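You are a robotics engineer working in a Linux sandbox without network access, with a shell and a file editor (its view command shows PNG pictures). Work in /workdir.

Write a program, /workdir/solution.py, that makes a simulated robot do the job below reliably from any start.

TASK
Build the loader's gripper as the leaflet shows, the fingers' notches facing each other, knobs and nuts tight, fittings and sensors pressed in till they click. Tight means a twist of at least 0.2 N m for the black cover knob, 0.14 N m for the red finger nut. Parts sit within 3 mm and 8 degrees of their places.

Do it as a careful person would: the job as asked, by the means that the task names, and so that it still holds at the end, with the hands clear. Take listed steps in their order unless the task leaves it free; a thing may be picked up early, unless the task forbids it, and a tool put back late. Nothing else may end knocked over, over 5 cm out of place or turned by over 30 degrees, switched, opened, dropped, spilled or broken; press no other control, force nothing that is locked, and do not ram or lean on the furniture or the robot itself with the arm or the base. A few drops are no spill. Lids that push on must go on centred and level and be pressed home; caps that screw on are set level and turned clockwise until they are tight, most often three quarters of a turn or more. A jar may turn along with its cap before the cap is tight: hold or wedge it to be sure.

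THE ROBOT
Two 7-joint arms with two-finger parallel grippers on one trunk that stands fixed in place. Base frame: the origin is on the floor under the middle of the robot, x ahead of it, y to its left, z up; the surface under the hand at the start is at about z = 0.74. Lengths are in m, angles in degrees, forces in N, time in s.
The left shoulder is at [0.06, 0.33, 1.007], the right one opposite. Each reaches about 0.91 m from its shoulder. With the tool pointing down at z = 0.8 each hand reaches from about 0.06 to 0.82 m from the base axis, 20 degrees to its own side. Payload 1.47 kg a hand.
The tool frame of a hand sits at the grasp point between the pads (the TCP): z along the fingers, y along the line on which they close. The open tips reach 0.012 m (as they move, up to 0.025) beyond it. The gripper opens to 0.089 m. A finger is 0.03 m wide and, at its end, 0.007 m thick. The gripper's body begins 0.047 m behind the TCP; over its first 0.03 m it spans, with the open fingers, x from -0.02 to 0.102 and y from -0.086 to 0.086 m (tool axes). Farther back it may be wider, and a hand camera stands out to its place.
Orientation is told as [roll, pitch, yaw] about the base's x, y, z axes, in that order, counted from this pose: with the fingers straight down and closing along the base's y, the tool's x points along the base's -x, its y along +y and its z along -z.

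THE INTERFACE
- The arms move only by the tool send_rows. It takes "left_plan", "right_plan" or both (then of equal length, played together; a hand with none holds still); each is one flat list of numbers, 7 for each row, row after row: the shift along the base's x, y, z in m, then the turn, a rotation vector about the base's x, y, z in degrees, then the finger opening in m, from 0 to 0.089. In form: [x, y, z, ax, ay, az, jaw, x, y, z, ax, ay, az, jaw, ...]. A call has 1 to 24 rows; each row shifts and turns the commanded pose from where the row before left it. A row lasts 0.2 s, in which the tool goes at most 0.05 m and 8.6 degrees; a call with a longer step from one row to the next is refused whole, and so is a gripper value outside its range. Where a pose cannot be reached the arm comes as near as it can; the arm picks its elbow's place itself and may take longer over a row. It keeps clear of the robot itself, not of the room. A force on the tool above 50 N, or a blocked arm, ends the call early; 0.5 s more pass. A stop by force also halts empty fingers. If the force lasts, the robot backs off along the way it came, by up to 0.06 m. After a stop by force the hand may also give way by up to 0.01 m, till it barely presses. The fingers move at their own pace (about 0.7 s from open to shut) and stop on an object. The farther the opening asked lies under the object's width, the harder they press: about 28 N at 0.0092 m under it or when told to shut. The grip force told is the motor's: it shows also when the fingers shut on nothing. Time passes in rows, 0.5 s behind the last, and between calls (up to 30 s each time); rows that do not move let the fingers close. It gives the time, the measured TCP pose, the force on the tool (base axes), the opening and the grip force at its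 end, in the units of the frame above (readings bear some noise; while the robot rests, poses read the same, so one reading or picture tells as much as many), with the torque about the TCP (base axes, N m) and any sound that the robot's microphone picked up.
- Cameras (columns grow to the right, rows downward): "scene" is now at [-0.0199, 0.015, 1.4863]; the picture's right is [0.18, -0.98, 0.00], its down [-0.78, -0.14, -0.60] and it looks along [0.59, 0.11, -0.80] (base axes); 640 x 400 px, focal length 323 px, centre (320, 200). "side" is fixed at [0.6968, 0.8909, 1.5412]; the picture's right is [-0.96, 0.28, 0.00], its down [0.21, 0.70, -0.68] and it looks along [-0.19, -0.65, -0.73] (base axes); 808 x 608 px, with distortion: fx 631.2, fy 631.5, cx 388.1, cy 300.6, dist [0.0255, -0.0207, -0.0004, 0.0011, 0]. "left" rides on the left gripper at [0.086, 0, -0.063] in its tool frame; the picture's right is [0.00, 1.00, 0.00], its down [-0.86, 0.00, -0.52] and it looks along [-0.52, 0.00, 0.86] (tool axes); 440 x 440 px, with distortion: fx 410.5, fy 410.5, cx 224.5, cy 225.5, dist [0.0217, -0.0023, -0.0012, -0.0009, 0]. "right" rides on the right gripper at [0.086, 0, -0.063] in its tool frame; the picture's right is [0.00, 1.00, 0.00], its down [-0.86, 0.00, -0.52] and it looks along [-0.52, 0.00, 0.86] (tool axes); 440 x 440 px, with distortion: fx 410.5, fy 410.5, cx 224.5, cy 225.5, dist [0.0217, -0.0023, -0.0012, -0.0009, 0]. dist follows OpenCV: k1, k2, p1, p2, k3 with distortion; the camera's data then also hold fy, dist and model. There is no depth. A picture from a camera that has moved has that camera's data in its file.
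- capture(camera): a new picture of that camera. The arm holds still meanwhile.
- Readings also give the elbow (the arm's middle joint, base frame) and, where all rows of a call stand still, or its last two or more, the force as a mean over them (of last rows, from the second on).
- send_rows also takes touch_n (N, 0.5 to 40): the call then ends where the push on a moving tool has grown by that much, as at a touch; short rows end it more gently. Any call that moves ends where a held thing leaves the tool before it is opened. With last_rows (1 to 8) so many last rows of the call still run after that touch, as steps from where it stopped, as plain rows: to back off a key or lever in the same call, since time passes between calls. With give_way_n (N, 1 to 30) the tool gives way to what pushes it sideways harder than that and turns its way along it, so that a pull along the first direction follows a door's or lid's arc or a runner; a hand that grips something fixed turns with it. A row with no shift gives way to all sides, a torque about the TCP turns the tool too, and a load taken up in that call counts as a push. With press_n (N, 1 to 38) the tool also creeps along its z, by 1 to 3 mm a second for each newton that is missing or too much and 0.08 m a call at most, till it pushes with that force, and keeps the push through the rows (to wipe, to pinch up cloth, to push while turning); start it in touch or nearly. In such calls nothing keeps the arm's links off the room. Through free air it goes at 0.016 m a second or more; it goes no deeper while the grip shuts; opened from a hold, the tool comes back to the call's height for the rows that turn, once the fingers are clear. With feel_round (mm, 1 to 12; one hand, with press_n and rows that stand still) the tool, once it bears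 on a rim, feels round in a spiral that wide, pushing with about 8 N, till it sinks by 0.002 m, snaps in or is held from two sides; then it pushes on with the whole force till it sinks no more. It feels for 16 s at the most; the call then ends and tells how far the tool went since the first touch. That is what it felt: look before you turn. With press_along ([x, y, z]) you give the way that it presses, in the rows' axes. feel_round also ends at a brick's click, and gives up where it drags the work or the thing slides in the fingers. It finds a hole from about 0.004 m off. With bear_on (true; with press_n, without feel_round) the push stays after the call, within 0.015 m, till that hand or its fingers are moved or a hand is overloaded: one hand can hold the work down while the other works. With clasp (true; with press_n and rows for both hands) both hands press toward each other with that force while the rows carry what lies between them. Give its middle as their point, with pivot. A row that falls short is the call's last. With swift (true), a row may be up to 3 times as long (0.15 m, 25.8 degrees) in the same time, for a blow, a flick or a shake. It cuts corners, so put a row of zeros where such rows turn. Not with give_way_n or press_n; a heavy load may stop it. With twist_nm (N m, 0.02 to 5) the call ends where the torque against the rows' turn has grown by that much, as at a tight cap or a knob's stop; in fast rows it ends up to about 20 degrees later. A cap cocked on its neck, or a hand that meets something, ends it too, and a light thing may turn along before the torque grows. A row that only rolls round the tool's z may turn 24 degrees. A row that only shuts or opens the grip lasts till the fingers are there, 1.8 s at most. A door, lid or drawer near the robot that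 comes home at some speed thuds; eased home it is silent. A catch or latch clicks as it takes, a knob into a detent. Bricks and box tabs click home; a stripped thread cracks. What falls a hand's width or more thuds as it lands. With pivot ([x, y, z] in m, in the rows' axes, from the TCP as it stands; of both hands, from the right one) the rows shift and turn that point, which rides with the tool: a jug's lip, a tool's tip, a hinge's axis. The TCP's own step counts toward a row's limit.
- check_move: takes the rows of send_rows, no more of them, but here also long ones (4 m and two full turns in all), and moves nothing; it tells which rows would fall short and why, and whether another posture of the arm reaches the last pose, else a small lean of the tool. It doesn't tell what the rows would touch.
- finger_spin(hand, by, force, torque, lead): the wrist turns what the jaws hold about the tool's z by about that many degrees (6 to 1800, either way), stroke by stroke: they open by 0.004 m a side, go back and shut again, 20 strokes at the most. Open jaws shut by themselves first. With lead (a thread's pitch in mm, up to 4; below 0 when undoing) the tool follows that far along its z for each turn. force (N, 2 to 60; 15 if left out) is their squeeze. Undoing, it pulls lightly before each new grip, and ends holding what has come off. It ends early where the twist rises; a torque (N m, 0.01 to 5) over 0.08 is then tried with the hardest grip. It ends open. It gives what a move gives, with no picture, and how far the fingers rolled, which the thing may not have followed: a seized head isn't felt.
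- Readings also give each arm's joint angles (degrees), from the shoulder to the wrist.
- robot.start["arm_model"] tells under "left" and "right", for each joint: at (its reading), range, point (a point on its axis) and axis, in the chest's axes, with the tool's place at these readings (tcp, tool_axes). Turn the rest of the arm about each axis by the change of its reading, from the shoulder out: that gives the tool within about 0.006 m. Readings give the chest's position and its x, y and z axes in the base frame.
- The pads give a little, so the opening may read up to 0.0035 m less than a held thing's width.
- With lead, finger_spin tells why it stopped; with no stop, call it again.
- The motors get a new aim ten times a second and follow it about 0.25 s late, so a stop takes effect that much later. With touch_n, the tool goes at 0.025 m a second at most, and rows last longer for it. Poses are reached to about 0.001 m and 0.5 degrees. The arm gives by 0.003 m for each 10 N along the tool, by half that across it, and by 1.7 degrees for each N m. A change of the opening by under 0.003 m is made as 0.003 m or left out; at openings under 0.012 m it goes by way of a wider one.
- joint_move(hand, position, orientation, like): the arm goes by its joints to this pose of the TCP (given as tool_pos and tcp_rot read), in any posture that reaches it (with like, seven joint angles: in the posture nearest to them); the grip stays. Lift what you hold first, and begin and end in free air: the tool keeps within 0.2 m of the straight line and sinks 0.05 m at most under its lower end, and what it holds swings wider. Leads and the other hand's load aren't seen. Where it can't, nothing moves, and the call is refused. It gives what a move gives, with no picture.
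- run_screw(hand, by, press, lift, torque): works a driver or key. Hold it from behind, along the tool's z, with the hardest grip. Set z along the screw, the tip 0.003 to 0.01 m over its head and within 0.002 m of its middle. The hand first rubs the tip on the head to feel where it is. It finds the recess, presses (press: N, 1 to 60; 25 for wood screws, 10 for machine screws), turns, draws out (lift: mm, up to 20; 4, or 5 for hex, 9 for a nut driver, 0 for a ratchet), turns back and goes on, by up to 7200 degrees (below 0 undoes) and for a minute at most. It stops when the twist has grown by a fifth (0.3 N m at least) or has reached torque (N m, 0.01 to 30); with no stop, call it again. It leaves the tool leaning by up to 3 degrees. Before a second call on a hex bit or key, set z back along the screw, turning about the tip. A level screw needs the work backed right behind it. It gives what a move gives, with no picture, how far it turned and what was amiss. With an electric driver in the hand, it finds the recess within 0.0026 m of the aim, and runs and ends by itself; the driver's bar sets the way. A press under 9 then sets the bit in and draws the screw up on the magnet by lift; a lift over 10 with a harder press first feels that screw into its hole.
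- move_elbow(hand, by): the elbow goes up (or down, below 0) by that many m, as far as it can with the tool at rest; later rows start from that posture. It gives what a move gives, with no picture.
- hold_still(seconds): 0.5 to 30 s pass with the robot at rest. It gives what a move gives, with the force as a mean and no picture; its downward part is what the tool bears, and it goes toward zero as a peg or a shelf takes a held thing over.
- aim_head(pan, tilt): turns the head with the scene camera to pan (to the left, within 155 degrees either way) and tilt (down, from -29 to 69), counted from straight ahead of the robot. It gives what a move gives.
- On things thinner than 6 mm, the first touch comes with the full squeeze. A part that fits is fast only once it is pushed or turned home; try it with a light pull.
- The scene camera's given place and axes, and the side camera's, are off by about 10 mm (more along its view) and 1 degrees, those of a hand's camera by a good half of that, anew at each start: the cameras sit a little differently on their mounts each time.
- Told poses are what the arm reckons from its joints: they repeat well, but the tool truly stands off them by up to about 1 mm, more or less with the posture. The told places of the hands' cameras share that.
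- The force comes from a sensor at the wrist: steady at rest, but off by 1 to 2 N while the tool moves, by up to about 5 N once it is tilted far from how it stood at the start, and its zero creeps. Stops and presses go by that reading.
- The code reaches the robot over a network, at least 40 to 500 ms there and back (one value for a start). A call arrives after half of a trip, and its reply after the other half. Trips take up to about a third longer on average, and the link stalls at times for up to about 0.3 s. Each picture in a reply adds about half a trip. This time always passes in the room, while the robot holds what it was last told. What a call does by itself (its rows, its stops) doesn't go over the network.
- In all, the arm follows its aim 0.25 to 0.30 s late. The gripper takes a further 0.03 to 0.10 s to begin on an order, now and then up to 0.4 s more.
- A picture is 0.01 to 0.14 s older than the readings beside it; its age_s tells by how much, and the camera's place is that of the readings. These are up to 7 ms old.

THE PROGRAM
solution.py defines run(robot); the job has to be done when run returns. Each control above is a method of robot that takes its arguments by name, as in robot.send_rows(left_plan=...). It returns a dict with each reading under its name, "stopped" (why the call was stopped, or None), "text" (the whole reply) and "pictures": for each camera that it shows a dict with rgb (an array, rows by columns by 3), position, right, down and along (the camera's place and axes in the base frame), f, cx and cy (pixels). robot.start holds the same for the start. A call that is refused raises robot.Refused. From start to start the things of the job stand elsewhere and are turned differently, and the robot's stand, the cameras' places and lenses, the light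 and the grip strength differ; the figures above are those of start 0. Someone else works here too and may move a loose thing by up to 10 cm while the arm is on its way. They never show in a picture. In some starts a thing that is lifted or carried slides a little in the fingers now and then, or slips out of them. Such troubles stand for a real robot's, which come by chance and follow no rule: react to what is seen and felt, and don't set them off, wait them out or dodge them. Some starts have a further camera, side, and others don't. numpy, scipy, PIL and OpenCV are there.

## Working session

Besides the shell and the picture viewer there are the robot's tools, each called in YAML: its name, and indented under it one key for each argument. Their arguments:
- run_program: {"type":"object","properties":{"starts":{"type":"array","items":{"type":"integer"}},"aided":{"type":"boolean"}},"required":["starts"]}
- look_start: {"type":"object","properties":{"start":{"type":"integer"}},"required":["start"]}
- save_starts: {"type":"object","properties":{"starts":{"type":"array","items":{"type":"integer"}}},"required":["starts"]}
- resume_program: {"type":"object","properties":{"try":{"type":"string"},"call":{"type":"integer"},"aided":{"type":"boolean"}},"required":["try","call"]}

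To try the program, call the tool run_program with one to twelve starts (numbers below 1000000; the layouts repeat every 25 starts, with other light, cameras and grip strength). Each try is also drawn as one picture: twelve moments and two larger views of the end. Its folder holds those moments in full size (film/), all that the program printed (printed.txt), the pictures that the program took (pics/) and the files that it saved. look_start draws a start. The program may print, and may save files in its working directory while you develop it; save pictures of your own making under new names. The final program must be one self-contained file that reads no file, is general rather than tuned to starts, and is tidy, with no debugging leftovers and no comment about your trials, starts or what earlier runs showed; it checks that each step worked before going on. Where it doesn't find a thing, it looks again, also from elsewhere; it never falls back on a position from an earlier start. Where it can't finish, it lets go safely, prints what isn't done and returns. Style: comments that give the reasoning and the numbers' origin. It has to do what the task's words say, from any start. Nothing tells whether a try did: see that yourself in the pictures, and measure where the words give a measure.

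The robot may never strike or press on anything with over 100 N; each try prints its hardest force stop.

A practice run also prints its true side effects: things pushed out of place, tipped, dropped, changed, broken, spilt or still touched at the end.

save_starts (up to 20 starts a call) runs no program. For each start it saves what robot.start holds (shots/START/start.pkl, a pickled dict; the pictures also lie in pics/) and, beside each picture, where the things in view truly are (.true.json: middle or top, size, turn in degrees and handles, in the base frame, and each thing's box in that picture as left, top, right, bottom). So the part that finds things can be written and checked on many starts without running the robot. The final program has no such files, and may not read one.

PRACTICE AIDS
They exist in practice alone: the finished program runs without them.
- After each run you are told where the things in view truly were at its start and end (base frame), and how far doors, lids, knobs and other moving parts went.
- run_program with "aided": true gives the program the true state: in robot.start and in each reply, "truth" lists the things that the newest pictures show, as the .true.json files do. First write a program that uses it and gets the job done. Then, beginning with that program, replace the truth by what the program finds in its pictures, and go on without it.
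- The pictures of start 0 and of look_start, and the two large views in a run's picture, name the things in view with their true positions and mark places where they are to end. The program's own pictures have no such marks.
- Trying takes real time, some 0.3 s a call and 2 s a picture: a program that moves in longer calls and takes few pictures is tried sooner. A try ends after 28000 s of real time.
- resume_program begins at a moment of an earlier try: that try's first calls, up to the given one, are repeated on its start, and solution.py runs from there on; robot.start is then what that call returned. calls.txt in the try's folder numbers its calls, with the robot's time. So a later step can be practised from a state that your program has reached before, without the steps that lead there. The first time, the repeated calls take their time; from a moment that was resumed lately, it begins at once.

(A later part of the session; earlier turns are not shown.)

```bash
cd /workdir && cat src/40_see.py src/50_scene.py
```

```text
def edge_slopes(view, points, normals, frame):
    """Pixels that each edge point moves along its normal, per mm and degree that `frame` moves."""
    pixels = view.project(points)
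    moved = [view.project(apply(nudged(frame, 0.01 * step) @ inverse(frame), points)) for step in np.eye(6)]
    return ((np.array(moved) - pixels) * normals).sum(2).T / 0.01


def robust_step(slopes, offsets, weights, reach, so_far, slack):
    """One least-squares step that discounts stray edges and stays within about `slack` of the guess."""
    free = slack > 0
    slopes = slopes * free
    prior = np.diag(1 / np.where(free, slack, 1.0) ** 2)
    step = np.zeros(len(slack))
    for _ in range(6):
        w = weights / (1 + ((offsets - slopes @ step) / (0.35 * reach)) ** 2)
        step = np.linalg.solve(slopes.T @ (slopes * w[:, None]) + prior, slopes.T @ (w * offsets) - prior @ so_far)
    return step


def support_of(view, shape, T, others=()):
    """The share of the shape's visible edges that the picture bears out, and their number."""
    _, _, pixels, normals = visible_edges(view, shape, T, others)
    offsets, weights = find_edges(view, pixels, normals, 2.0)
    return (weights * np.exp(-0.5 * (offsets / 1.2) ** 2)).sum() / max(len(pixels), 1), len(pixels)


def fit(view, shape, T, frame, slack, reach, others=()):
    """Moves a shape from pose T onto its edges in the view.

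    `slack` tells how far it may be off, in mm along and degrees about the axes
    of `frame`; `reach` is how far (m) edges are first searched for.
    """
    six, local = np.zeros(6), inverse(frame) @ T
    first = reach * view.focal[0] / np.linalg.norm(frame[:3, 3] - view.eye)
    for reach in np.r_[np.geomspace(max(first, 2.0), 2.0, 5), 1.5, 1.5]:
        _, points, pixels, normals = visible_edges(view, shape, T, others)
        slopes = edge_slopes(view, apply(T, points), normals, nudged(frame, six))
        six += robust_step(slopes, *find_edges(view, pixels, normals, reach), reach, six, np.array(slack, float))
        T = nudged(frame, six) @ local
    return T


def best_fit(view, shape, T, frame, slack, reach, starts, others=()):
    """Fits from several first guesses (nudges of `frame`); gives the best support and its pose."""
    fits = []
    for six in starts:
        moved = nudged(frame, six)
        found = fit(view, shape, moved @ inverse(frame) @ T, moved, slack, reach, others)
        fits.append((support_of(view, shape, found, others)[0], found))
    return max(fits, key=lambda entry: entry[0])


# --------------------------------------------------------------------------
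# Finding things by colour and outline
# --------------------------------------------------------------------------

def colour_masks(rgb):
    """Sorts pixels by colour. Logarithms, taken relative to the green mat, cancel the
    brightness and colour cast of the camera."""
    red, green, blue = np.moveaxis(np.log(cv2.GaussianBlur(rgb.astype(np.float32), (0, 0), 0.7) + 6), -1, 0)
    u, v = red - green, blue - green
    mat = (u + v < -0.2) & (np.abs(u - v) < 0.4) & (green > 3.6)
    if mat.sum() < 500:
        raise Trouble("the mat is out of sight")
    for _ in range(2):
        u0, v0 = np.median(u[mat]), np.median(v[mat])
        mat = np.hypot(u - u0, v - v0) < 0.13
    shade = green - np.median(green[mat])
    u, v = u - u0 - 0.23, v - v0 - 0.17  # grey lies this far from the mat's green
    depth, hue = np.hypot(u, v), np.degrees(np.arctan2(v, u))
    grey = (depth < 0.17) & ~mat
    return {
        "mat": mat,
        "grey": grey | (depth < 0.3) & (hue > 45) & ~mat,  # the body's slate is a little blue
        "light": grey & (shade > 0),
        "dark": grey & (shade < -0.1) | (shade < -1.1) & (depth < 0.35),
        "red": (depth > 0.35) & (hue > -28) & (hue < 20),
        "orange": (depth > 0.4) & (hue > -67) & (hue <= -28),
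        "brass": (depth > 0.35) & (hue > -105) & (hue <= -67),
        "blue": (depth > 0.35) & (hue > 105),
        "wood": (depth > 0.17) & (depth < 0.7) & (hue > -85) & (hue < -30),
    }


def disc(radius):
    size = 2 * int(round(radius)) + 1
    return cv2.getStructuringElement(cv2.MORPH_ELLIPSE, (size, size))


def grown(mask, radius):
    return cv2.dilate(mask.astype(np.uint8), disc(radius)) > 0


def silhouette(view, kind, T, margin):
    """The pixels that a thing covers, and `margin` pixels around."""
    mask = np.zeros(view.blocked.shape, np.uint8)
    pixels = np.round(view.project(apply(T, kind.skin))).astype(int)
    inside = ((pixels >= 0) & (pixels < mask.shape[::-1])).all(1)
    mask[pixels[inside, 1], pixels[inside, 0]] = 1
    gap = kind.grain * view.focal[0] / np.linalg.norm(apply(T, kind.middle) - view.eye)
    return grown(mask, margin + 0.7 * gap)


class Finder:
    """Slides drawings of a kind, in each rest and yaw, over the patches of its colour."""

    MARGIN = 60  # pixels of unseen space around the picture, so that things on its border can match

    def __init__(self, view, kind, level, ignored):
        self.view, self.kind, self.level = view, kind, level
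        masks = view.masks
        metres_per_pixel = (view.eye[2] - level) / view.focal[0]
        self.scale = min(1.0, metres_per_pixel / (1.5 * kind.grain))
        self.pixel = metres_per_pixel / self.scale
        seen = ~view.blocked & ~ignored
        self.own = [COLOURS[c] for c in np.unique(kind.colours)]
        self.main = COLOURS[np.bincount(kind.colours).argmax()]
        self.inner = {name: self.shrunk(seen * (2.0 * masks[name] - 1)) for name in self.own}
        # Around a thing lies mat. Its own colour there speaks most against it.
        self.outer = self.shrunk(seen * (0.7 * ~masks["mat"] + 0.6 * masks[self.main] - 0.4)) + 0.4
        self.patches = self.shrunk(seen & masks[self.main]) > 0.5

    def shrunk(self, image):
        small = cv2.resize(image.astype(np.float32), None, fx=self.scale, fy=self.scale, interpolation=cv2.INTER_AREA)
        return np.pad(small, self.MARGIN)

    def to_small(self, pixels):
        return (pixels + 0.5) * self.scale - 0.5 + self.MARGIN

    def to_level(self, small, z):
        return self.view.on_level((np.array(small) - self.MARGIN + 0.5) / self.scale - 0.5, z)[0]

    def score_map(self, T, colours, window):
        """Scores (1 at best) for shifts of the drawing that keep its middle inside the window."""
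        points = apply(T, self.kind.skin)
        order = np.argsort(points[:, 2])
        pixels = np.round(self.to_small(self.view.project(points[order]))).astype(int)
        blur = 2 if self.scale > 0.75 else 1  # colours bleed by a pixel or two
        rim = int(np.ceil(3 * MM / self.pixel)) + blur
        corner = pixels.min(0) - rim
        drawing = np.zeros((pixels.max(0) + rim + 1 - corner)[::-1], np.uint8)
        drawing[pixels[:, 1] - corner[1], pixels[:, 0] - corner[0]] = colours[order]
        halo = grown(drawing, rim) & ~grown(drawing, blur)
        middle = self.to_small(self.view.project(apply(T, self.kind.middle))) - corner
        left, top = np.maximum(window[0] - middle, 0).astype(int)
        right, bottom = (window[1] - middle + drawing.shape[::-1] + 1).astype(int)
        if min(np.array(self.outer[top:bottom, left:right].shape) - drawing.shape) < 0:
            return np.zeros((1, 1)), middle

        def overlap(image, mask):
            return cv2.matchTemplate(image[top:bottom, left:right], mask.astype(np.float32), cv2.TM_CCORR)

        score = sum(overlap(self.inner[name], drawing == COLOURS.index(name)) for name in self.own)
        score = score / (drawing > COLOURS.index("any")).sum() - overlap(self.outer, halo) / halo.sum()
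        return score, middle + (left, top)

    def best_in(self, window, rest):
        kind = self.kind
        spot = self.to_level(window.mean(0), self.level)
        # Bare metal mirrors the mat, except on faces that look up.
        colours = kind.colours.copy()
        covered = kind.shape.contains(kind.skin + rest.axes[2] * kind.grain)
        colours[covered & (colours == COLOURS.index("light"))] = COLOURS.index("any")
        step = min(15.0, np.degrees(5.5 * MM / kind.radius))
        best = (-1.0, None)
        for yaw in np.linspace(0, rest.period, max(1, int(rest.period / step)), endpoint=False):
            T = kind.lying(rest, *spot[:2], self.level, yaw)
            scores, origin = self.score_map(T, colours, window)
            if scores.max() > best[0]:
                peak = origin + np.unravel_index(scores.argmax(), scores.shape)[::-1]
                found = self.to_level(peak, apply(T, kind.middle)[2])
                best = (float(scores.max()), kind.lying(rest, *found[:2], self.level, yaw))
        return best

    def candidates(self):
        """(score, rest, pose) for each patch of the right colour and size."""
        _, _, stats, _ = cv2.connectedComponentsWithStats(grown(self.patches, 1).astype(np.uint8))
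        least = 0.35 * (self.kind.radius / self.pixel) ** 2
        for x, y, width, height, area in stats[1:]:
            if area > least and max(width, height) > 0.5 * self.kind.radius / self.pixel:
                for rest in self.kind.rests:
                    score, T = self.best_in(np.array([(x, y), (x + width, y + height)]), rest)
                    if T is not None:
                        yield score, rest, T


# --------------------------------------------------------------------------
# What is where, and what room there is for the hand
# --------------------------------------------------------------------------

TABLE = 0.74  # the level that the task gives; the calibration refines it
MAP_CORNER, MAP_SIZE, CELL = np.array([0.1, -0.9]), (720, 1200), 1.5 * MM
COARSE = 3  # cells of the map to one cell of the relief
RELIEF_LEVELS = np.array([0, 10, 20, 30, 45, 60, 80, 100, 125, 150, 180, 210, 240, 270]) * MM
TALLEST = 0.29  # the leaflet, an A3 sheet that leans back


def box_points(box, step):
    """Points on the faces of a box."""
    spans = [np.linspace(a, b, int(abs(b - a) / step) + 2) for a, b in np.transpose(box)]
    grid = np.stack(np.meshgrid(*spans, indexing="ij"), -1)
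    faces = np.ones(grid.shape[:3], bool)
    faces[1:-1, 1:-1, 1:-1] = False
    return grid[faces]


@functools.cache
def hand_points(narrow, wide):
    """Tool-frame points on the fingers as they move between two openings, and on the rest of the hand."""
    fingers = [box_points(box, 3.5 * MM) for width in {narrow, wide} for box in finger_boxes(width)]
    tip, knuckle = tip_reach(narrow) / MM, wide / MM / 2 + 50
    boxes = [((-16, -knuckle, tip - 95), (16, knuckle, tip - 58)),
             ((-24, -52, -75), (24, 52, -44)), ((-38, -52, -155), (38, 52, -72)),  # the gripper's body
             ((-57, -18, -120), (-33, 18, -80)),  # its plug
             ((30, -15, -100), (110, 15, -55)),  # the camera on its bracket
             ((-50, -50, -290), (50, 50, -160))]  # the wrist
    return np.concatenate(fingers), np.concatenate([box_points(np.array(box) * MM, 14 * MM) for box in boxes])


def cells_of(points):
    index = ((points[..., :2] - MAP_CORNER) / CELL).astype(int)
    return np.clip(index[..., 0], 0, MAP_SIZE[0] - 1), np.clip(index[..., 1], 0, MAP_SIZE[1] - 1)


class Heights:
    """A height map, widened by three margins: for fingertips, for the hand, and for travel."""

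    def __init__(self, heights):
        self.tight, self.loose, self.wide = (cv2.dilate(heights, disc(n)) for n in (1, 6, 12))

    @staticmethod
    def gaps(heights, poses, points):
        """For each pose, how far the points stay above the map."""
        poses = np.asarray(poses, np.float32)
        placed = points.astype(np.float32) @ poses[:, :3, :3].transpose(0, 2, 1) + poses[:, None, :3, 3]
        return (placed[..., 2] - heights[cells_of(placed)]).min(1)

    def crowding(self, tools, narrow, wide):
        """0 where the hand has room, 1 where the fingers come near something, infinite where it collides."""
        fingers, rest = hand_points(narrow, wide)
        fits = (self.gaps(self.tight, tools, fingers) > 0.5 * MM) & (self.gaps(self.loose, tools, rest) > 4 * MM)
        return np.where(fits, self.gaps(self.loose, tools, fingers) < 0, np.inf)


class Thing:
    def __init__(self, kind, pose, merit=1.0):
        self.kind, self.pose, self.merit = kind, pose, merit
        self.fixed = False  # part of the bench or of the assembly

    @property
    def middle(self):
        return apply(self.pose, self.kind.middle)


class Scene:
    """Known things, and a relief of whatever else hides the mat."""

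    def __init__(self, body):
        self.body = Thing(BODY, body)
        self.body.fixed = True
        self.level = body[2, 3]
        self.things = [self.body]
        index = np.indices((MAP_SIZE[0] // COARSE, MAP_SIZE[1] // COARSE)).reshape(2, -1).T
        self.ground = MAP_CORNER + (index + 0.5) * CELL * COARSE
        self.relief = np.full(len(self.ground), TALLEST)
        self.mat = np.array([[np.inf, np.inf], [-np.inf, -np.inf]])  # its lowest and highest x and y

    def loose(self, kind=None):
        return [thing for thing in self.things if not thing.fixed and kind in (None, thing.kind)]

    def solids(self, without=None, error=np.eye(4)):
        return [(thing.kind.shape, error @ thing.pose) for thing in self.things if thing.fixed and thing is not without]

    def heights(self, without=None):
        # What is not mat beside or before the table is floor.
        off_table = (self.ground < self.mat[0] + 0.02).any(1) | (self.ground[:, 1] > self.mat[1, 1] - 0.02)
        relief = np.where(off_table, 0, self.relief).astype(np.float32).reshape(MAP_SIZE[0] // COARSE, -1)
        relief = cv2.medianBlur(relief, 3)  # scratches and grain are no obstacles
        heights = np.kron(relief, np.ones((COARSE, COARSE), np.float32)) + np.float32(self.level)
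        for thing in self.things:
            if thing is not without:
                points = apply(thing.pose, thing.kind.skin)
                np.maximum.at(heights, cells_of(points), points[:, 2].astype(np.float32))
        return Heights(heights)

    def carve(self, view):
        """The space between the camera and the mat, or a known thing, is free of anything else."""
        clear = view.masks["mat"].copy()
        on_mat = view.on_level(np.argwhere(~grown(~clear, 4))[::50, ::-1], self.level)[:, :2]
        self.mat = np.array([np.minimum(self.mat[0], on_mat.min(0)), np.maximum(self.mat[1], on_mat.max(0))])
        for thing in self.things:
            clear |= silhouette(view, thing.kind, thing.pose, 5)
        for height in RELIEF_LEVELS[RELIEF_LEVELS < view.eye[2] - self.level - 0.1]:
            cells = np.flatnonzero(self.relief > height)
            pixels = view.project(np.c_[self.ground[cells], np.full(len(cells), self.level + height)])
            shown = view.shows(pixels)
            u, v = np.round(pixels[shown]).astype(int).T
            self.relief[cells[shown][clear[v, u]]] = height

    def detect(self, view, kinds):
        """The things of these kinds that lie on the mat in this view."""
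        pixel = (view.eye[2] - self.level) / view.focal[0]
        # No part is over 60 mm wide: anything that holds an 80 mm disc is the leaflet or the floor.
        depth = cv2.distanceTransform((~view.masks["mat"]).astype(np.uint8), cv2.DIST_L2, 5)
        ignored = ndimage.distance_transform_edt(depth * pixel < 0.04) * pixel < 0.04 if depth.max() * pixel > 0.04 \
            else np.zeros(depth.shape, bool)
        for thing in self.things:
            if thing.fixed and thing.kind is not TRESTLE:
                ignored |= silhouette(view, thing.kind, thing.pose, 2)
        found = []
        while kinds:  # another pass finds things that touch one of their own colour
            seen = []
            for kind in kinds:
                for score, rest, T in Finder(view, kind, self.level, ignored).candidates():
                    if score > 0.3:
                        slack = (5, 5, 0, 0, 0, 10 * (rest.period > 0))
                        T = fit(view, kind.shape, T, pose(apply(T, kind.middle)), slack, 3 * MM, self.solids())
                        seen.append(Thing(kind, T, score * support_of(view, kind.shape, T, self.solids())[0]))
                        log("      seen", kind.name, seen[-1].middle * 1000, yaw_of(T), score, seen[-1].merit)  #DEV
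            kinds = set()
            for thing in sorted(seen, key=lambda thing: -thing.merit):
                own = silhouette(view, thing.kind, thing.pose, 0)
                if thing.merit > 0.2 and (own & ignored).sum() < 0.4 * own.sum():
                    found.append(thing)
                    kinds.add(thing.kind)
                    ignored |= grown(own, 3)
        return found

    def notice(self, view, kinds=LOOSE_KINDS, newer=True):
        """Updates the things from a view that looks down; returns those taken over from it.

        A thing seen whole in a `newer` view replaces its old record; else the clearer sight wins.
        """
        found = self.detect(view, kinds)
        for thing in self.loose():
            own = silhouette(view, thing.kind, thing.pose, 0) & ~view.blocked
            if newer and own.sum() > 100 and view.masks["mat"][own].mean() > 0.75:
                self.things.remove(thing)  # only mat lies there now
        for thing in found:
            twins = [other for other in self.loose(thing.kind)
                     if np.linalg.norm(other.middle - thing.middle) < 0.8 * thing.kind.radius]
            whole = view.shows(view.project(apply(thing.pose, thing.kind.skin))).mean() > 0.9
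            if newer and whole or all(thing.merit > other.merit for other in twins):
                self.things = [other for other in self.things if other not in twins] + [thing]
        return [thing for thing in found if thing in self.things]


def find_body(view):
    """The support and pose of the likeliest body in a view that looks down; the camera may be uncalibrated."""
    best = (0.0, None)
    for score, _, T in Finder(view, BODY, TABLE, np.zeros_like(view.blocked)).candidates():
        if score > 0.3:
            starts = [(x, 0, 0, 0, 0, yaw) for x in (-6, 0, 6) for yaw in (0, 180)]
            frame = pose(apply(T, BODY.middle), T[:3, :3])
            support, T = best_fit(view, BODY.shape, T, frame, (10, 10, 8, 1, 1, 3), 6 * MM, starts)
            log("      body", T[:3, 3] * 1000, yaw_of(T), score, support)  #DEV
            best = max(best, (support * score ** 0.5, T), key=lambda entry: entry[0])
    return best


def calibrate(sightings, body):
    """The body's pose and each camera's mount that best explain the sightings.

    A sighting is (hand, told camera pose, pose of the body in the camera's frame).
    """
    corners = box_corners(BODY.shape.bounds())

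    def unpack(x):
        return nudged(body, (*x[:3], 0, 0, x[3])), {hand: nudged(np.eye(4), x[4 + 6 * i:10 + 6 * i])
                                                  for i, hand in enumerate(HANDS)}

    def misfit(x):
        T, mounts = unpack(x)
        errors = [(apply(told @ mounts[hand] @ seen, corners) - apply(T, corners)).ravel() / MM
                  for hand, told, seen in sightings]
        # Height is the weakest direction, so it leans on the table's given level.
        return np.concatenate(errors + [[5 * (T[2, 3] - TABLE) / MM], 0.02 * x[4:]])

    x = optimize.least_squares(misfit, np.zeros(16), loss="soft_l1").x
    log("calibration", x, "rms", misfit(x)[:-13].reshape(-1, 24).std(1))  #DEV
    return unpack(x)
```

```bash
cd /workdir && cat src/60_arm.py src/70_plan.py
```

```text
# --------------------------------------------------------------------------
# The arms
# --------------------------------------------------------------------------

class Kinematics:
    """The arm model of robot.start, to tell beforehand which poses an arm reaches."""

    def __init__(self, start, hand):
        model = start["arm_model"][hand]
        chest = pose(start["chest position"], np.array(start["chest axes"]).T)
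        self.at = np.radians(model["at"])
        self.limits = np.radians(model["range"]).T
        self.points = apply(chest, model["point"])
        self.axes = unit(np.array(model["axis"]) @ chest[:3, :3].T)
        self.tool = chest @ pose(model["tcp"], np.array(model["tool_axes"]).T)
        self.shoulder = self.points[0]
        self.sense = np.sign(self.axes[0, 2])  # the left arm counts its rolling joints the other way

    def forward(self, joints):
        """Tool poses, joint axes and points on them, for rows of joint angles (radians)."""
        T = np.tile(np.eye(4), (len(joints), 1, 1))
        axes, points = [], []
        for axis, point, angle in zip(self.axes, self.points, (joints - self.at).T):
            axes.append(T[:, :3, :3] @ axis)
            points.append(T[:, :3, :3] @ point + T[:, :3, 3])
            link = np.tile(np.eye(4), (len(joints), 1, 1))
            link[:, :3, :3] = Rotation.from_rotvec(np.outer(angle, axis)).as_matrix()
            link[:, :3, 3] = point - link[:, :3, :3] @ point
            T = T @ link
        return T @ self.tool, np.stack(axes, 1), np.stack(points, 1)

    def solve(self, targets):
        """Elbow-up postures (degrees) for tool poses, and which of the poses are reached."""
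        targets = np.array(targets)
        reach = targets[:, :3, 3] - self.shoulder
        bearing = np.arctan2(reach[:, 1], reach[:, 0])
        heading = np.arctan2(-targets[:, 0, 1], targets[:, 1, 1])  # where the hand camera's side faces
        rest = np.tile([0.0, 0.4, 0.0, 1.8, 0.0, 0.6, 0.0], (len(targets), 1))
        rest[:, 0] = self.sense * bearing
        rest[:, 6] = -self.sense * wrap(heading + np.pi - bearing, 2 * np.pi)
        # Keep 10 degrees from each joint's end, and the elbow 12 degrees short of
        # straight (23), so that small corrections remain possible.
        low, high = self.limits + np.radians([[10], [-10]])
        low[3] = np.radians(35)
        joints = np.clip(rest, low, high)
        for step in range(45):
            tools, axes, points = self.forward(joints)
            twist = Rotation.from_matrix(targets[:, :3, :3] @ tools[:, :3, :3].transpose(0, 2, 1)).as_rotvec()
            miss = np.c_[targets[:, :3, 3] - tools[:, :3, 3], 0.25 * twist]
            J = np.concatenate([np.cross(axes, tools[:, None, :3, 3] - points), 0.25 * axes], 2)
            pull = -0.2 * (step < 32) * joints * (0, 0, 1, 0, 0.5, 0, 0)
            free = np.ones_like(joints, bool)
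            for _ in range(2):  # the second pass leaves out joints that run into their ends
                A = J * free[..., None]
                wish = pull * free
                lack = miss - (A * wish[..., None]).sum(1)
                gram = A.transpose(0, 2, 1) @ A + 2e-4 * np.eye(6)
                change = wish + (A @ np.linalg.solve(gram, lack[..., None]))[..., 0]
                free &= ~((joints <= low) & (change < 0) | (joints >= high) & (change > 0))
            change *= np.minimum(1, 0.35 / (np.abs(change).max(1, keepdims=True) + 1e-9))
            joints = np.clip(joints + change, low, high)
        return np.degrees(joints), np.linalg.norm(miss, axis=1) < 1.0 * MM

    def strain(self, targets):
        """A cost for each tool pose: 0 in mid-range, growing toward the joints' ends, infinite out of reach."""
        if not len(targets):
            return np.zeros(0)
        joints, reached = self.solve(targets)
        _, _, upper_roll, elbow, fore_roll, wrist, roll = joints.T
        excess = [(np.abs(roll) - 130) / 35, (50 - elbow) / 15, (np.abs(fore_roll) - 80) / 50,
                  (np.abs(upper_roll) - 30) / 30, (np.abs(wrist) - 100) / 30]
        return np.where(reached, np.maximum(excess, 0).sum(0) + np.abs(roll) / 600, np.inf)


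ROW_SHIFT, ROW_TURN, ROW_ROLL, CALL_ROWS = 0.048, 8.4, 23.5, 24  # just under the limits of send_rows
WIDE_OPEN = 0.089


class Arm:
    def __init__(self, robot, hand):
        self.robot, self.hand = robot, hand
        self.side = 1 if hand == "left" else -1
        self.kinematics = Kinematics(robot.start, hand)
        self.mount = np.eye(4)
        self.read(robot.start)
        self.aim = self.tool  # the commanded pose, from which the next row counts
        self.jaw = min(self.width, WIDE_OPEN)
        self.load = None  # the Load that the hand holds

    def read(self, reply):
        roll, pitch, yaw = reply[f"{self.hand}_tcp_rot"]
        self.tool = pose(reply[f"{self.hand}_tool_pos"], tool_axes(yaw, pitch, roll))
        self.joints = np.array(reply[f"{self.hand}_joint angles"])
        self.force = np.array(reply[f"{self.hand}_contact_force"])
        self.moment = np.array(reply[f"{self.hand}_moment"])
        self.width = reply[f"{self.hand}_gripper_width"]
        self.reply = reply

    def play(self, poses, jaw=None, **options):
        """Sends one row for each pose; True if a stop ended them early."""
        self.jaw = self.jaw if jaw is None else float(np.clip(jaw, 0, WIDE_OPEN))
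        for first in range(0, len(poses), CALL_ROWS):
            plan = []
            for T in poses[first:first + CALL_ROWS]:
                plan += [*(T[:3, 3] - self.aim[:3, 3]), *turn_vector(T[:3, :3] @ self.aim[:3, :3].T), self.jaw]
                self.aim = T
            reply = self.robot.send_rows(**{f"{self.hand}_plan": [float(v) for v in plan]}, **options)
            self.read(reply)
            log_reply(self, len(plan) // 7, options)  #DEV
            if reply["stopped"]:
                self.aim = self.tool
            if self.load and self.width < self.load.width - 3 * MM:
                raise Trouble(f"the {self.load.kind.name} slipped out of the fingers")
            if reply["stopped"]:
                return True
        return False

    def line(self, start, end, shift=ROW_SHIFT, angle=ROW_TURN):
        """Poses in even steps along the straight way from start to end."""
        distance, rotation = apart(start, end)
        n = int(max(1, np.ceil(distance / shift), np.ceil(rotation / angle)))
        vector = turn_vector(end[:3, :3] @ start[:3, :3].T)
        return [pose(start[:3, 3] + (end[:3, 3] - start[:3, 3]) * k / n, turn(vector * k / n) @ start[:3, :3])
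                for k in range(1, n + 1)]

    def move(self, target, shift=ROW_SHIFT, **options):
        return self.play(self.line(self.aim, target, shift), **options)

    def rise(self, height, **options):
        return self.move(shifted(self.aim, height * UP), 0.015, **options)

    def set_jaw(self, opening):
        self.play([self.aim], opening)

    def settle(self, target, tolerance=0.25 * MM, tries=3):
        """Friction leaves the tool up to 1 mm off its aim, so the aim moves on by the rest."""
        for _ in range(tries):
            distance, angle = apart(self.tool, target)
            if distance > 6 * MM or angle > 4:
                raise Trouble("the arm does not get there")
            if distance < tolerance and angle < 0.2:
                return
            self.play([self.corrected(target)])

    def corrected(self, target):
        """The aim for a nearby target, if the tool goes on standing off its aim as it does now."""
        aim = pose(target[:3, 3] + self.aim[:3, 3] - self.tool[:3, 3])
        aim[:3, :3] = self.aim[:3, :3] @ self.tool[:3, :3].T @ target[:3, :3]
        return aim

    def move_by_joints(self, target, like):
        angles = Rotation.from_matrix(target[:3, :3] @ DOWN_TOOL).as_euler("xyz", degrees=True)
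        try:
            self.read(self.robot.joint_move(hand=self.hand, position=target[:3, 3].tolist(),
                                            orientation=angles.tolist(), like=like.tolist()))
        except self.robot.Refused:
            log("joint_move refused", self.hand, target[:3, 3], angles, like)  #DEV
            return False
        arrived = apart(self.tool, target)[0] < 5 * MM
        self.aim = target if arrived else self.tool
        log_reply(self, "joints", like.round())  #DEV
        return arrived

    def look(self):
        view = View(self.robot.capture(camera=self.hand)["pictures"][self.hand], self.mount, self.tool, self.width)
        log_view(self, view)  #DEV
        return view


# --------------------------------------------------------------------------
# The leaflet's steps, and planning how to get a part from the mat to its place
# --------------------------------------------------------------------------

class Step:
    """One part to mount: its place `at` (x, y, z in mm, yaw) on its parent, the body by default.

    mouth: how far over its place the part meets what guides it (mm).
    top: how far over its place the highest thing under it reaches.
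    drop: how far over its place the fingers may let go of it.
    lean: how far the hand may lean while it holds the part there.
    twist: the twist (N m) that the task calls tight, for what is screwed on.
    """

    def __init__(self, name, kind, at, mouth, top=0.0, drop=0.0, lean=31, parent=None, twist=None, clicks=False):
        self.name, self.kind, self.parent, self.lean = name, kind, parent, lean
        self.local = flat_pose(*np.array(at[:3]) * MM, at[3])
        self.mouth, self.top, self.drop = mouth * MM, max(top, mouth) * MM, drop * MM
        self.twist, self.clicks = twist, clicks
        self.thing = None  # set once the part sits in its place

    def place(self, scene):
        return (self.parent.thing if self.parent else scene.body).pose @ self.local


def leaflet_steps():
    """The posts stand in the middle of the cover's slots, 53 mm out; the left rack's bar runs in front."""
    sides = (("left", 1), ("right", -1))
    racks = [Step(f"{name} rack", RACK, (0, 53 * side, 36.2, 90 * side), 12, top=28) for name, side in sides]
    steps = [Step("pinion", PINION, (0, 0, 36.2, 0), 22), *racks,
             Step("cover", COVER, (0, 0, 48, 90), 16, top=43, drop=3.5)]
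    steps += [Step(f"{name} knob", KNOB, (0, 98 * side, 54, 0), 9.2, lean=3, twist=0.2) for name, side in sides]
    for kind, height, options in ((RISER, 19.5, {}), (FINGER, 31.5, {}), (NUT, 45.5, {"lean": 3, "twist": 0.14})):
        mouth = 55 - height if kind is NUT else 44.5 - height  # the stud's top, or the post's
        steps += [Step(f"{name} {kind.name}", kind, (0, 0, height, 0), mouth, top=55 - height, parent=rack, **options)
                  for (name, _), rack in zip(sides, racks)]
    for kind, out in ((FITTING, 26), (SENSOR, 80)):
        steps += [Step(f"{name} {kind.name}", kind, (-50, out * side, 18, 0), 12, drop=5.5, lean=42, clicks=True)
                  for name, side in sides]
    return steps


class Grasp:
    """The tool's pose in the part's frame as it takes the part (`taking`) and then holds it (`local`).

    They differ where the fingers close askew and so turn the part square to themselves.
    """

    def __init__(self, taking, local, width, opening, cost):
        self.taking, self.local, self.width, self.opening, self.cost = taking, local, width, opening, cost


class Plan:
    """An arm takes a thing with a grasp and brings it to `goal`: its place, or else a stop on the way."""

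    def __init__(self, cost, arm=None, grasp=None, goal=None):
        self.cost, self.arm, self.grasp, self.goal = cost, arm, grasp, goal
        self.final = True


PITCHES = (0, 10, -10, 20, -20, 30, -30, 40, 50, 60)  # past 60 the gripper's body meets the table
RELEASE = 6 * MM  # how much the fingers open to let go


def pad_pose(grip, middle, axes, pitch, floor):
    """The tool pose that has a grip's middle between the pads and their lowest corner not under `floor`."""
    lean = np.radians(abs(pitch))
    aside = min(10, 0.225 * abs(pitch)) * MM  # a leaning pad takes the part near its low corner
    depth = min(grip.depth, (middle[2] - floor - (15.5 * MM - aside) * np.sin(lean)) / np.cos(lean))
    return pose(middle - axes @ (-np.sign(pitch) * aside, 0, tip_reach(grip.width) - depth), axes)


def grasps_of(kind, T, level, heights, skews=(0,)):
    """The grasps for which there is room around a part at pose T."""
    grasps = []
    for grip, skew in itertools.product(kind.grips, skews):
        middle = apply(T, grip.middle)
        floor = max(level + 1.5 * MM, middle[2] - grip.depth)
        ways = [(np.degrees(np.arctan2(-x, y)) + flip + skew, pitch) for x, y, z in grip.lines @ T[:3, :3].T
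                if abs(z) < 0.3 for flip in (0, 180) for pitch in PITCHES]
        if not ways:
            continue
        tools = np.array([pad_pose(grip, middle, tool_axes(*way), way[1], floor) for way in ways])
        squared = flat_pose(*middle, skew) @ pose(-middle) @ T
        span = round(grip.width + 0.031 * np.sin(np.radians(abs(skew))), 4)
        # Where it is cramped, the fingers open less or stay higher.
        choices = [(min(span + spare, WIDE_OPEN), rise) for rise in (0, 3 * MM, 6 * MM) for spare in (12 * MM, 6 * MM)]
        costs = np.full((len(choices), len(ways)), np.inf)
        for row, (opening, rise) in enumerate(choices):
            todo = costs.min(0) > 0.7 * row
            if todo.any():
                costs[row, todo] = 0.7 * row + heights.crowding(raised(tools[todo], rise), grip.width, opening)
        for tool, row, cost in zip(tools, costs.argmin(0), costs.min(0)):
            opening, rise = choices[row]
            if np.isfinite(cost):
                tool = raised(tool, rise)
                grasps.append(Grasp(inverse(T) @ tool, inverse(squared) @ tool, grip.width, opening,
                                    cost + grip.cost + tilt_of(tool) / 15 + abs(skew) / 10))
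    return grasps


def best_move(arms, T, grasps, goals, heights, lean, drop=0.0, onward=0.0):
    """The cheapest Plan from pose T to one of the goals, each of which has an `onward` cost."""
    best = Plan(np.inf)
    for width in {grasp.width for grasp in grasps}:
        group = [grasp for grasp in grasps if grasp.width == width]
        takings = T @ np.array([grasp.taking for grasp in group])
        ends = np.array(goals)[None] @ np.array([grasp.local for grasp in group])[:, None]
        upright = tilt_of(ends) <= lean
        if not upright.any():
            continue
        # With round parts many pairs of grasp and goal end in the same tool pose.
        _, first, again = np.unique(np.round(ends[upright].reshape(-1, 16) + 1e-5, 3), axis=0,
                                    return_index=True, return_inverse=True)
        distinct = ends[upright][first]
        room = 0.5 * heights.crowding(raised(distinct, drop), width, width + RELEASE)
        for arm in arms:
            put = room + tilt_of(distinct) / 10
            put[np.isfinite(put)] += arm.kinematics.strain(distinct[np.isfinite(put)])
            costs = np.full(upright.shape, np.inf)
            costs[upright] = put[again.ravel()]
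            useful = np.isfinite(costs).any(1)
            costs[useful] += arm.kinematics.strain(takings[useful])[:, None]
            costs += np.array([grasp.cost for grasp in group])[:, None] + onward
            i, j = np.unravel_index(costs.argmin(), costs.shape)
            if costs[i, j] < best.cost:
                best = Plan(costs[i, j], arm, group[i], goals[j])
    return best


def free_spot(scene, heights, kind):
    """A clear spot on the mat in front of the robot, where both hands reach in any yaw."""
    room = cv2.distanceTransform((heights.tight < scene.level + MM).astype(np.uint8), cv2.DIST_L2, 5) * CELL
    spots = np.array(list(itertools.product(np.arange(0.36, 0.58, 0.01), np.arange(-0.25, 0.25, 0.01))))
    merit = np.minimum(room[cells_of(spots)], kind.radius + 0.055) - 0.1 * np.linalg.norm(spots - (0.45, 0), axis=1)
    return spots[merit.argmax()]


def plan_for(scene, arms, thing, step):
    """Straight to the place if one arm can do that; else to a spot from which one can."""
    kind, heights = thing.kind, scene.heights(without=thing)
    places = [step.place(scene) @ alike for alike in kind.alike]

    def direct(T):
        return best_move(arms, T, grasps_of(kind, T, scene.level, heights), places, heights, step.lean, step.drop)

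    plan = direct(thing.pose)
    if plan.arm:
        return plan
    spot, rest = free_spot(scene, heights, kind), kind.rests[-1]
    period = rest.period or 30
    stops, onward = [], []
    for yaw in np.arange(0, period, 30):
        T = kind.lying(rest, *spot, scene.level, yaw)
        if heights.gaps(heights.loose, [T], kind.skin[::7])[0] > -MM:
            cost = direct(T).cost
            for spin in np.arange(0, 360, period):
                stops.append(kind.lying(rest, *spot, scene.level, yaw + spin))
                onward.append(cost)
    for skews in ((0,), (-15, 15, -30, 30)) if stops else ():
        grasps = grasps_of(kind, thing.pose, scene.level, heights, skews)
        plan = best_move(arms, thing.pose, grasps, stops, heights, 62, 3 * MM, np.array(onward))
        if plan.arm:
            plan.final = False
            return plan
    raise Trouble(f"no way was found to take the {kind.name}")
```

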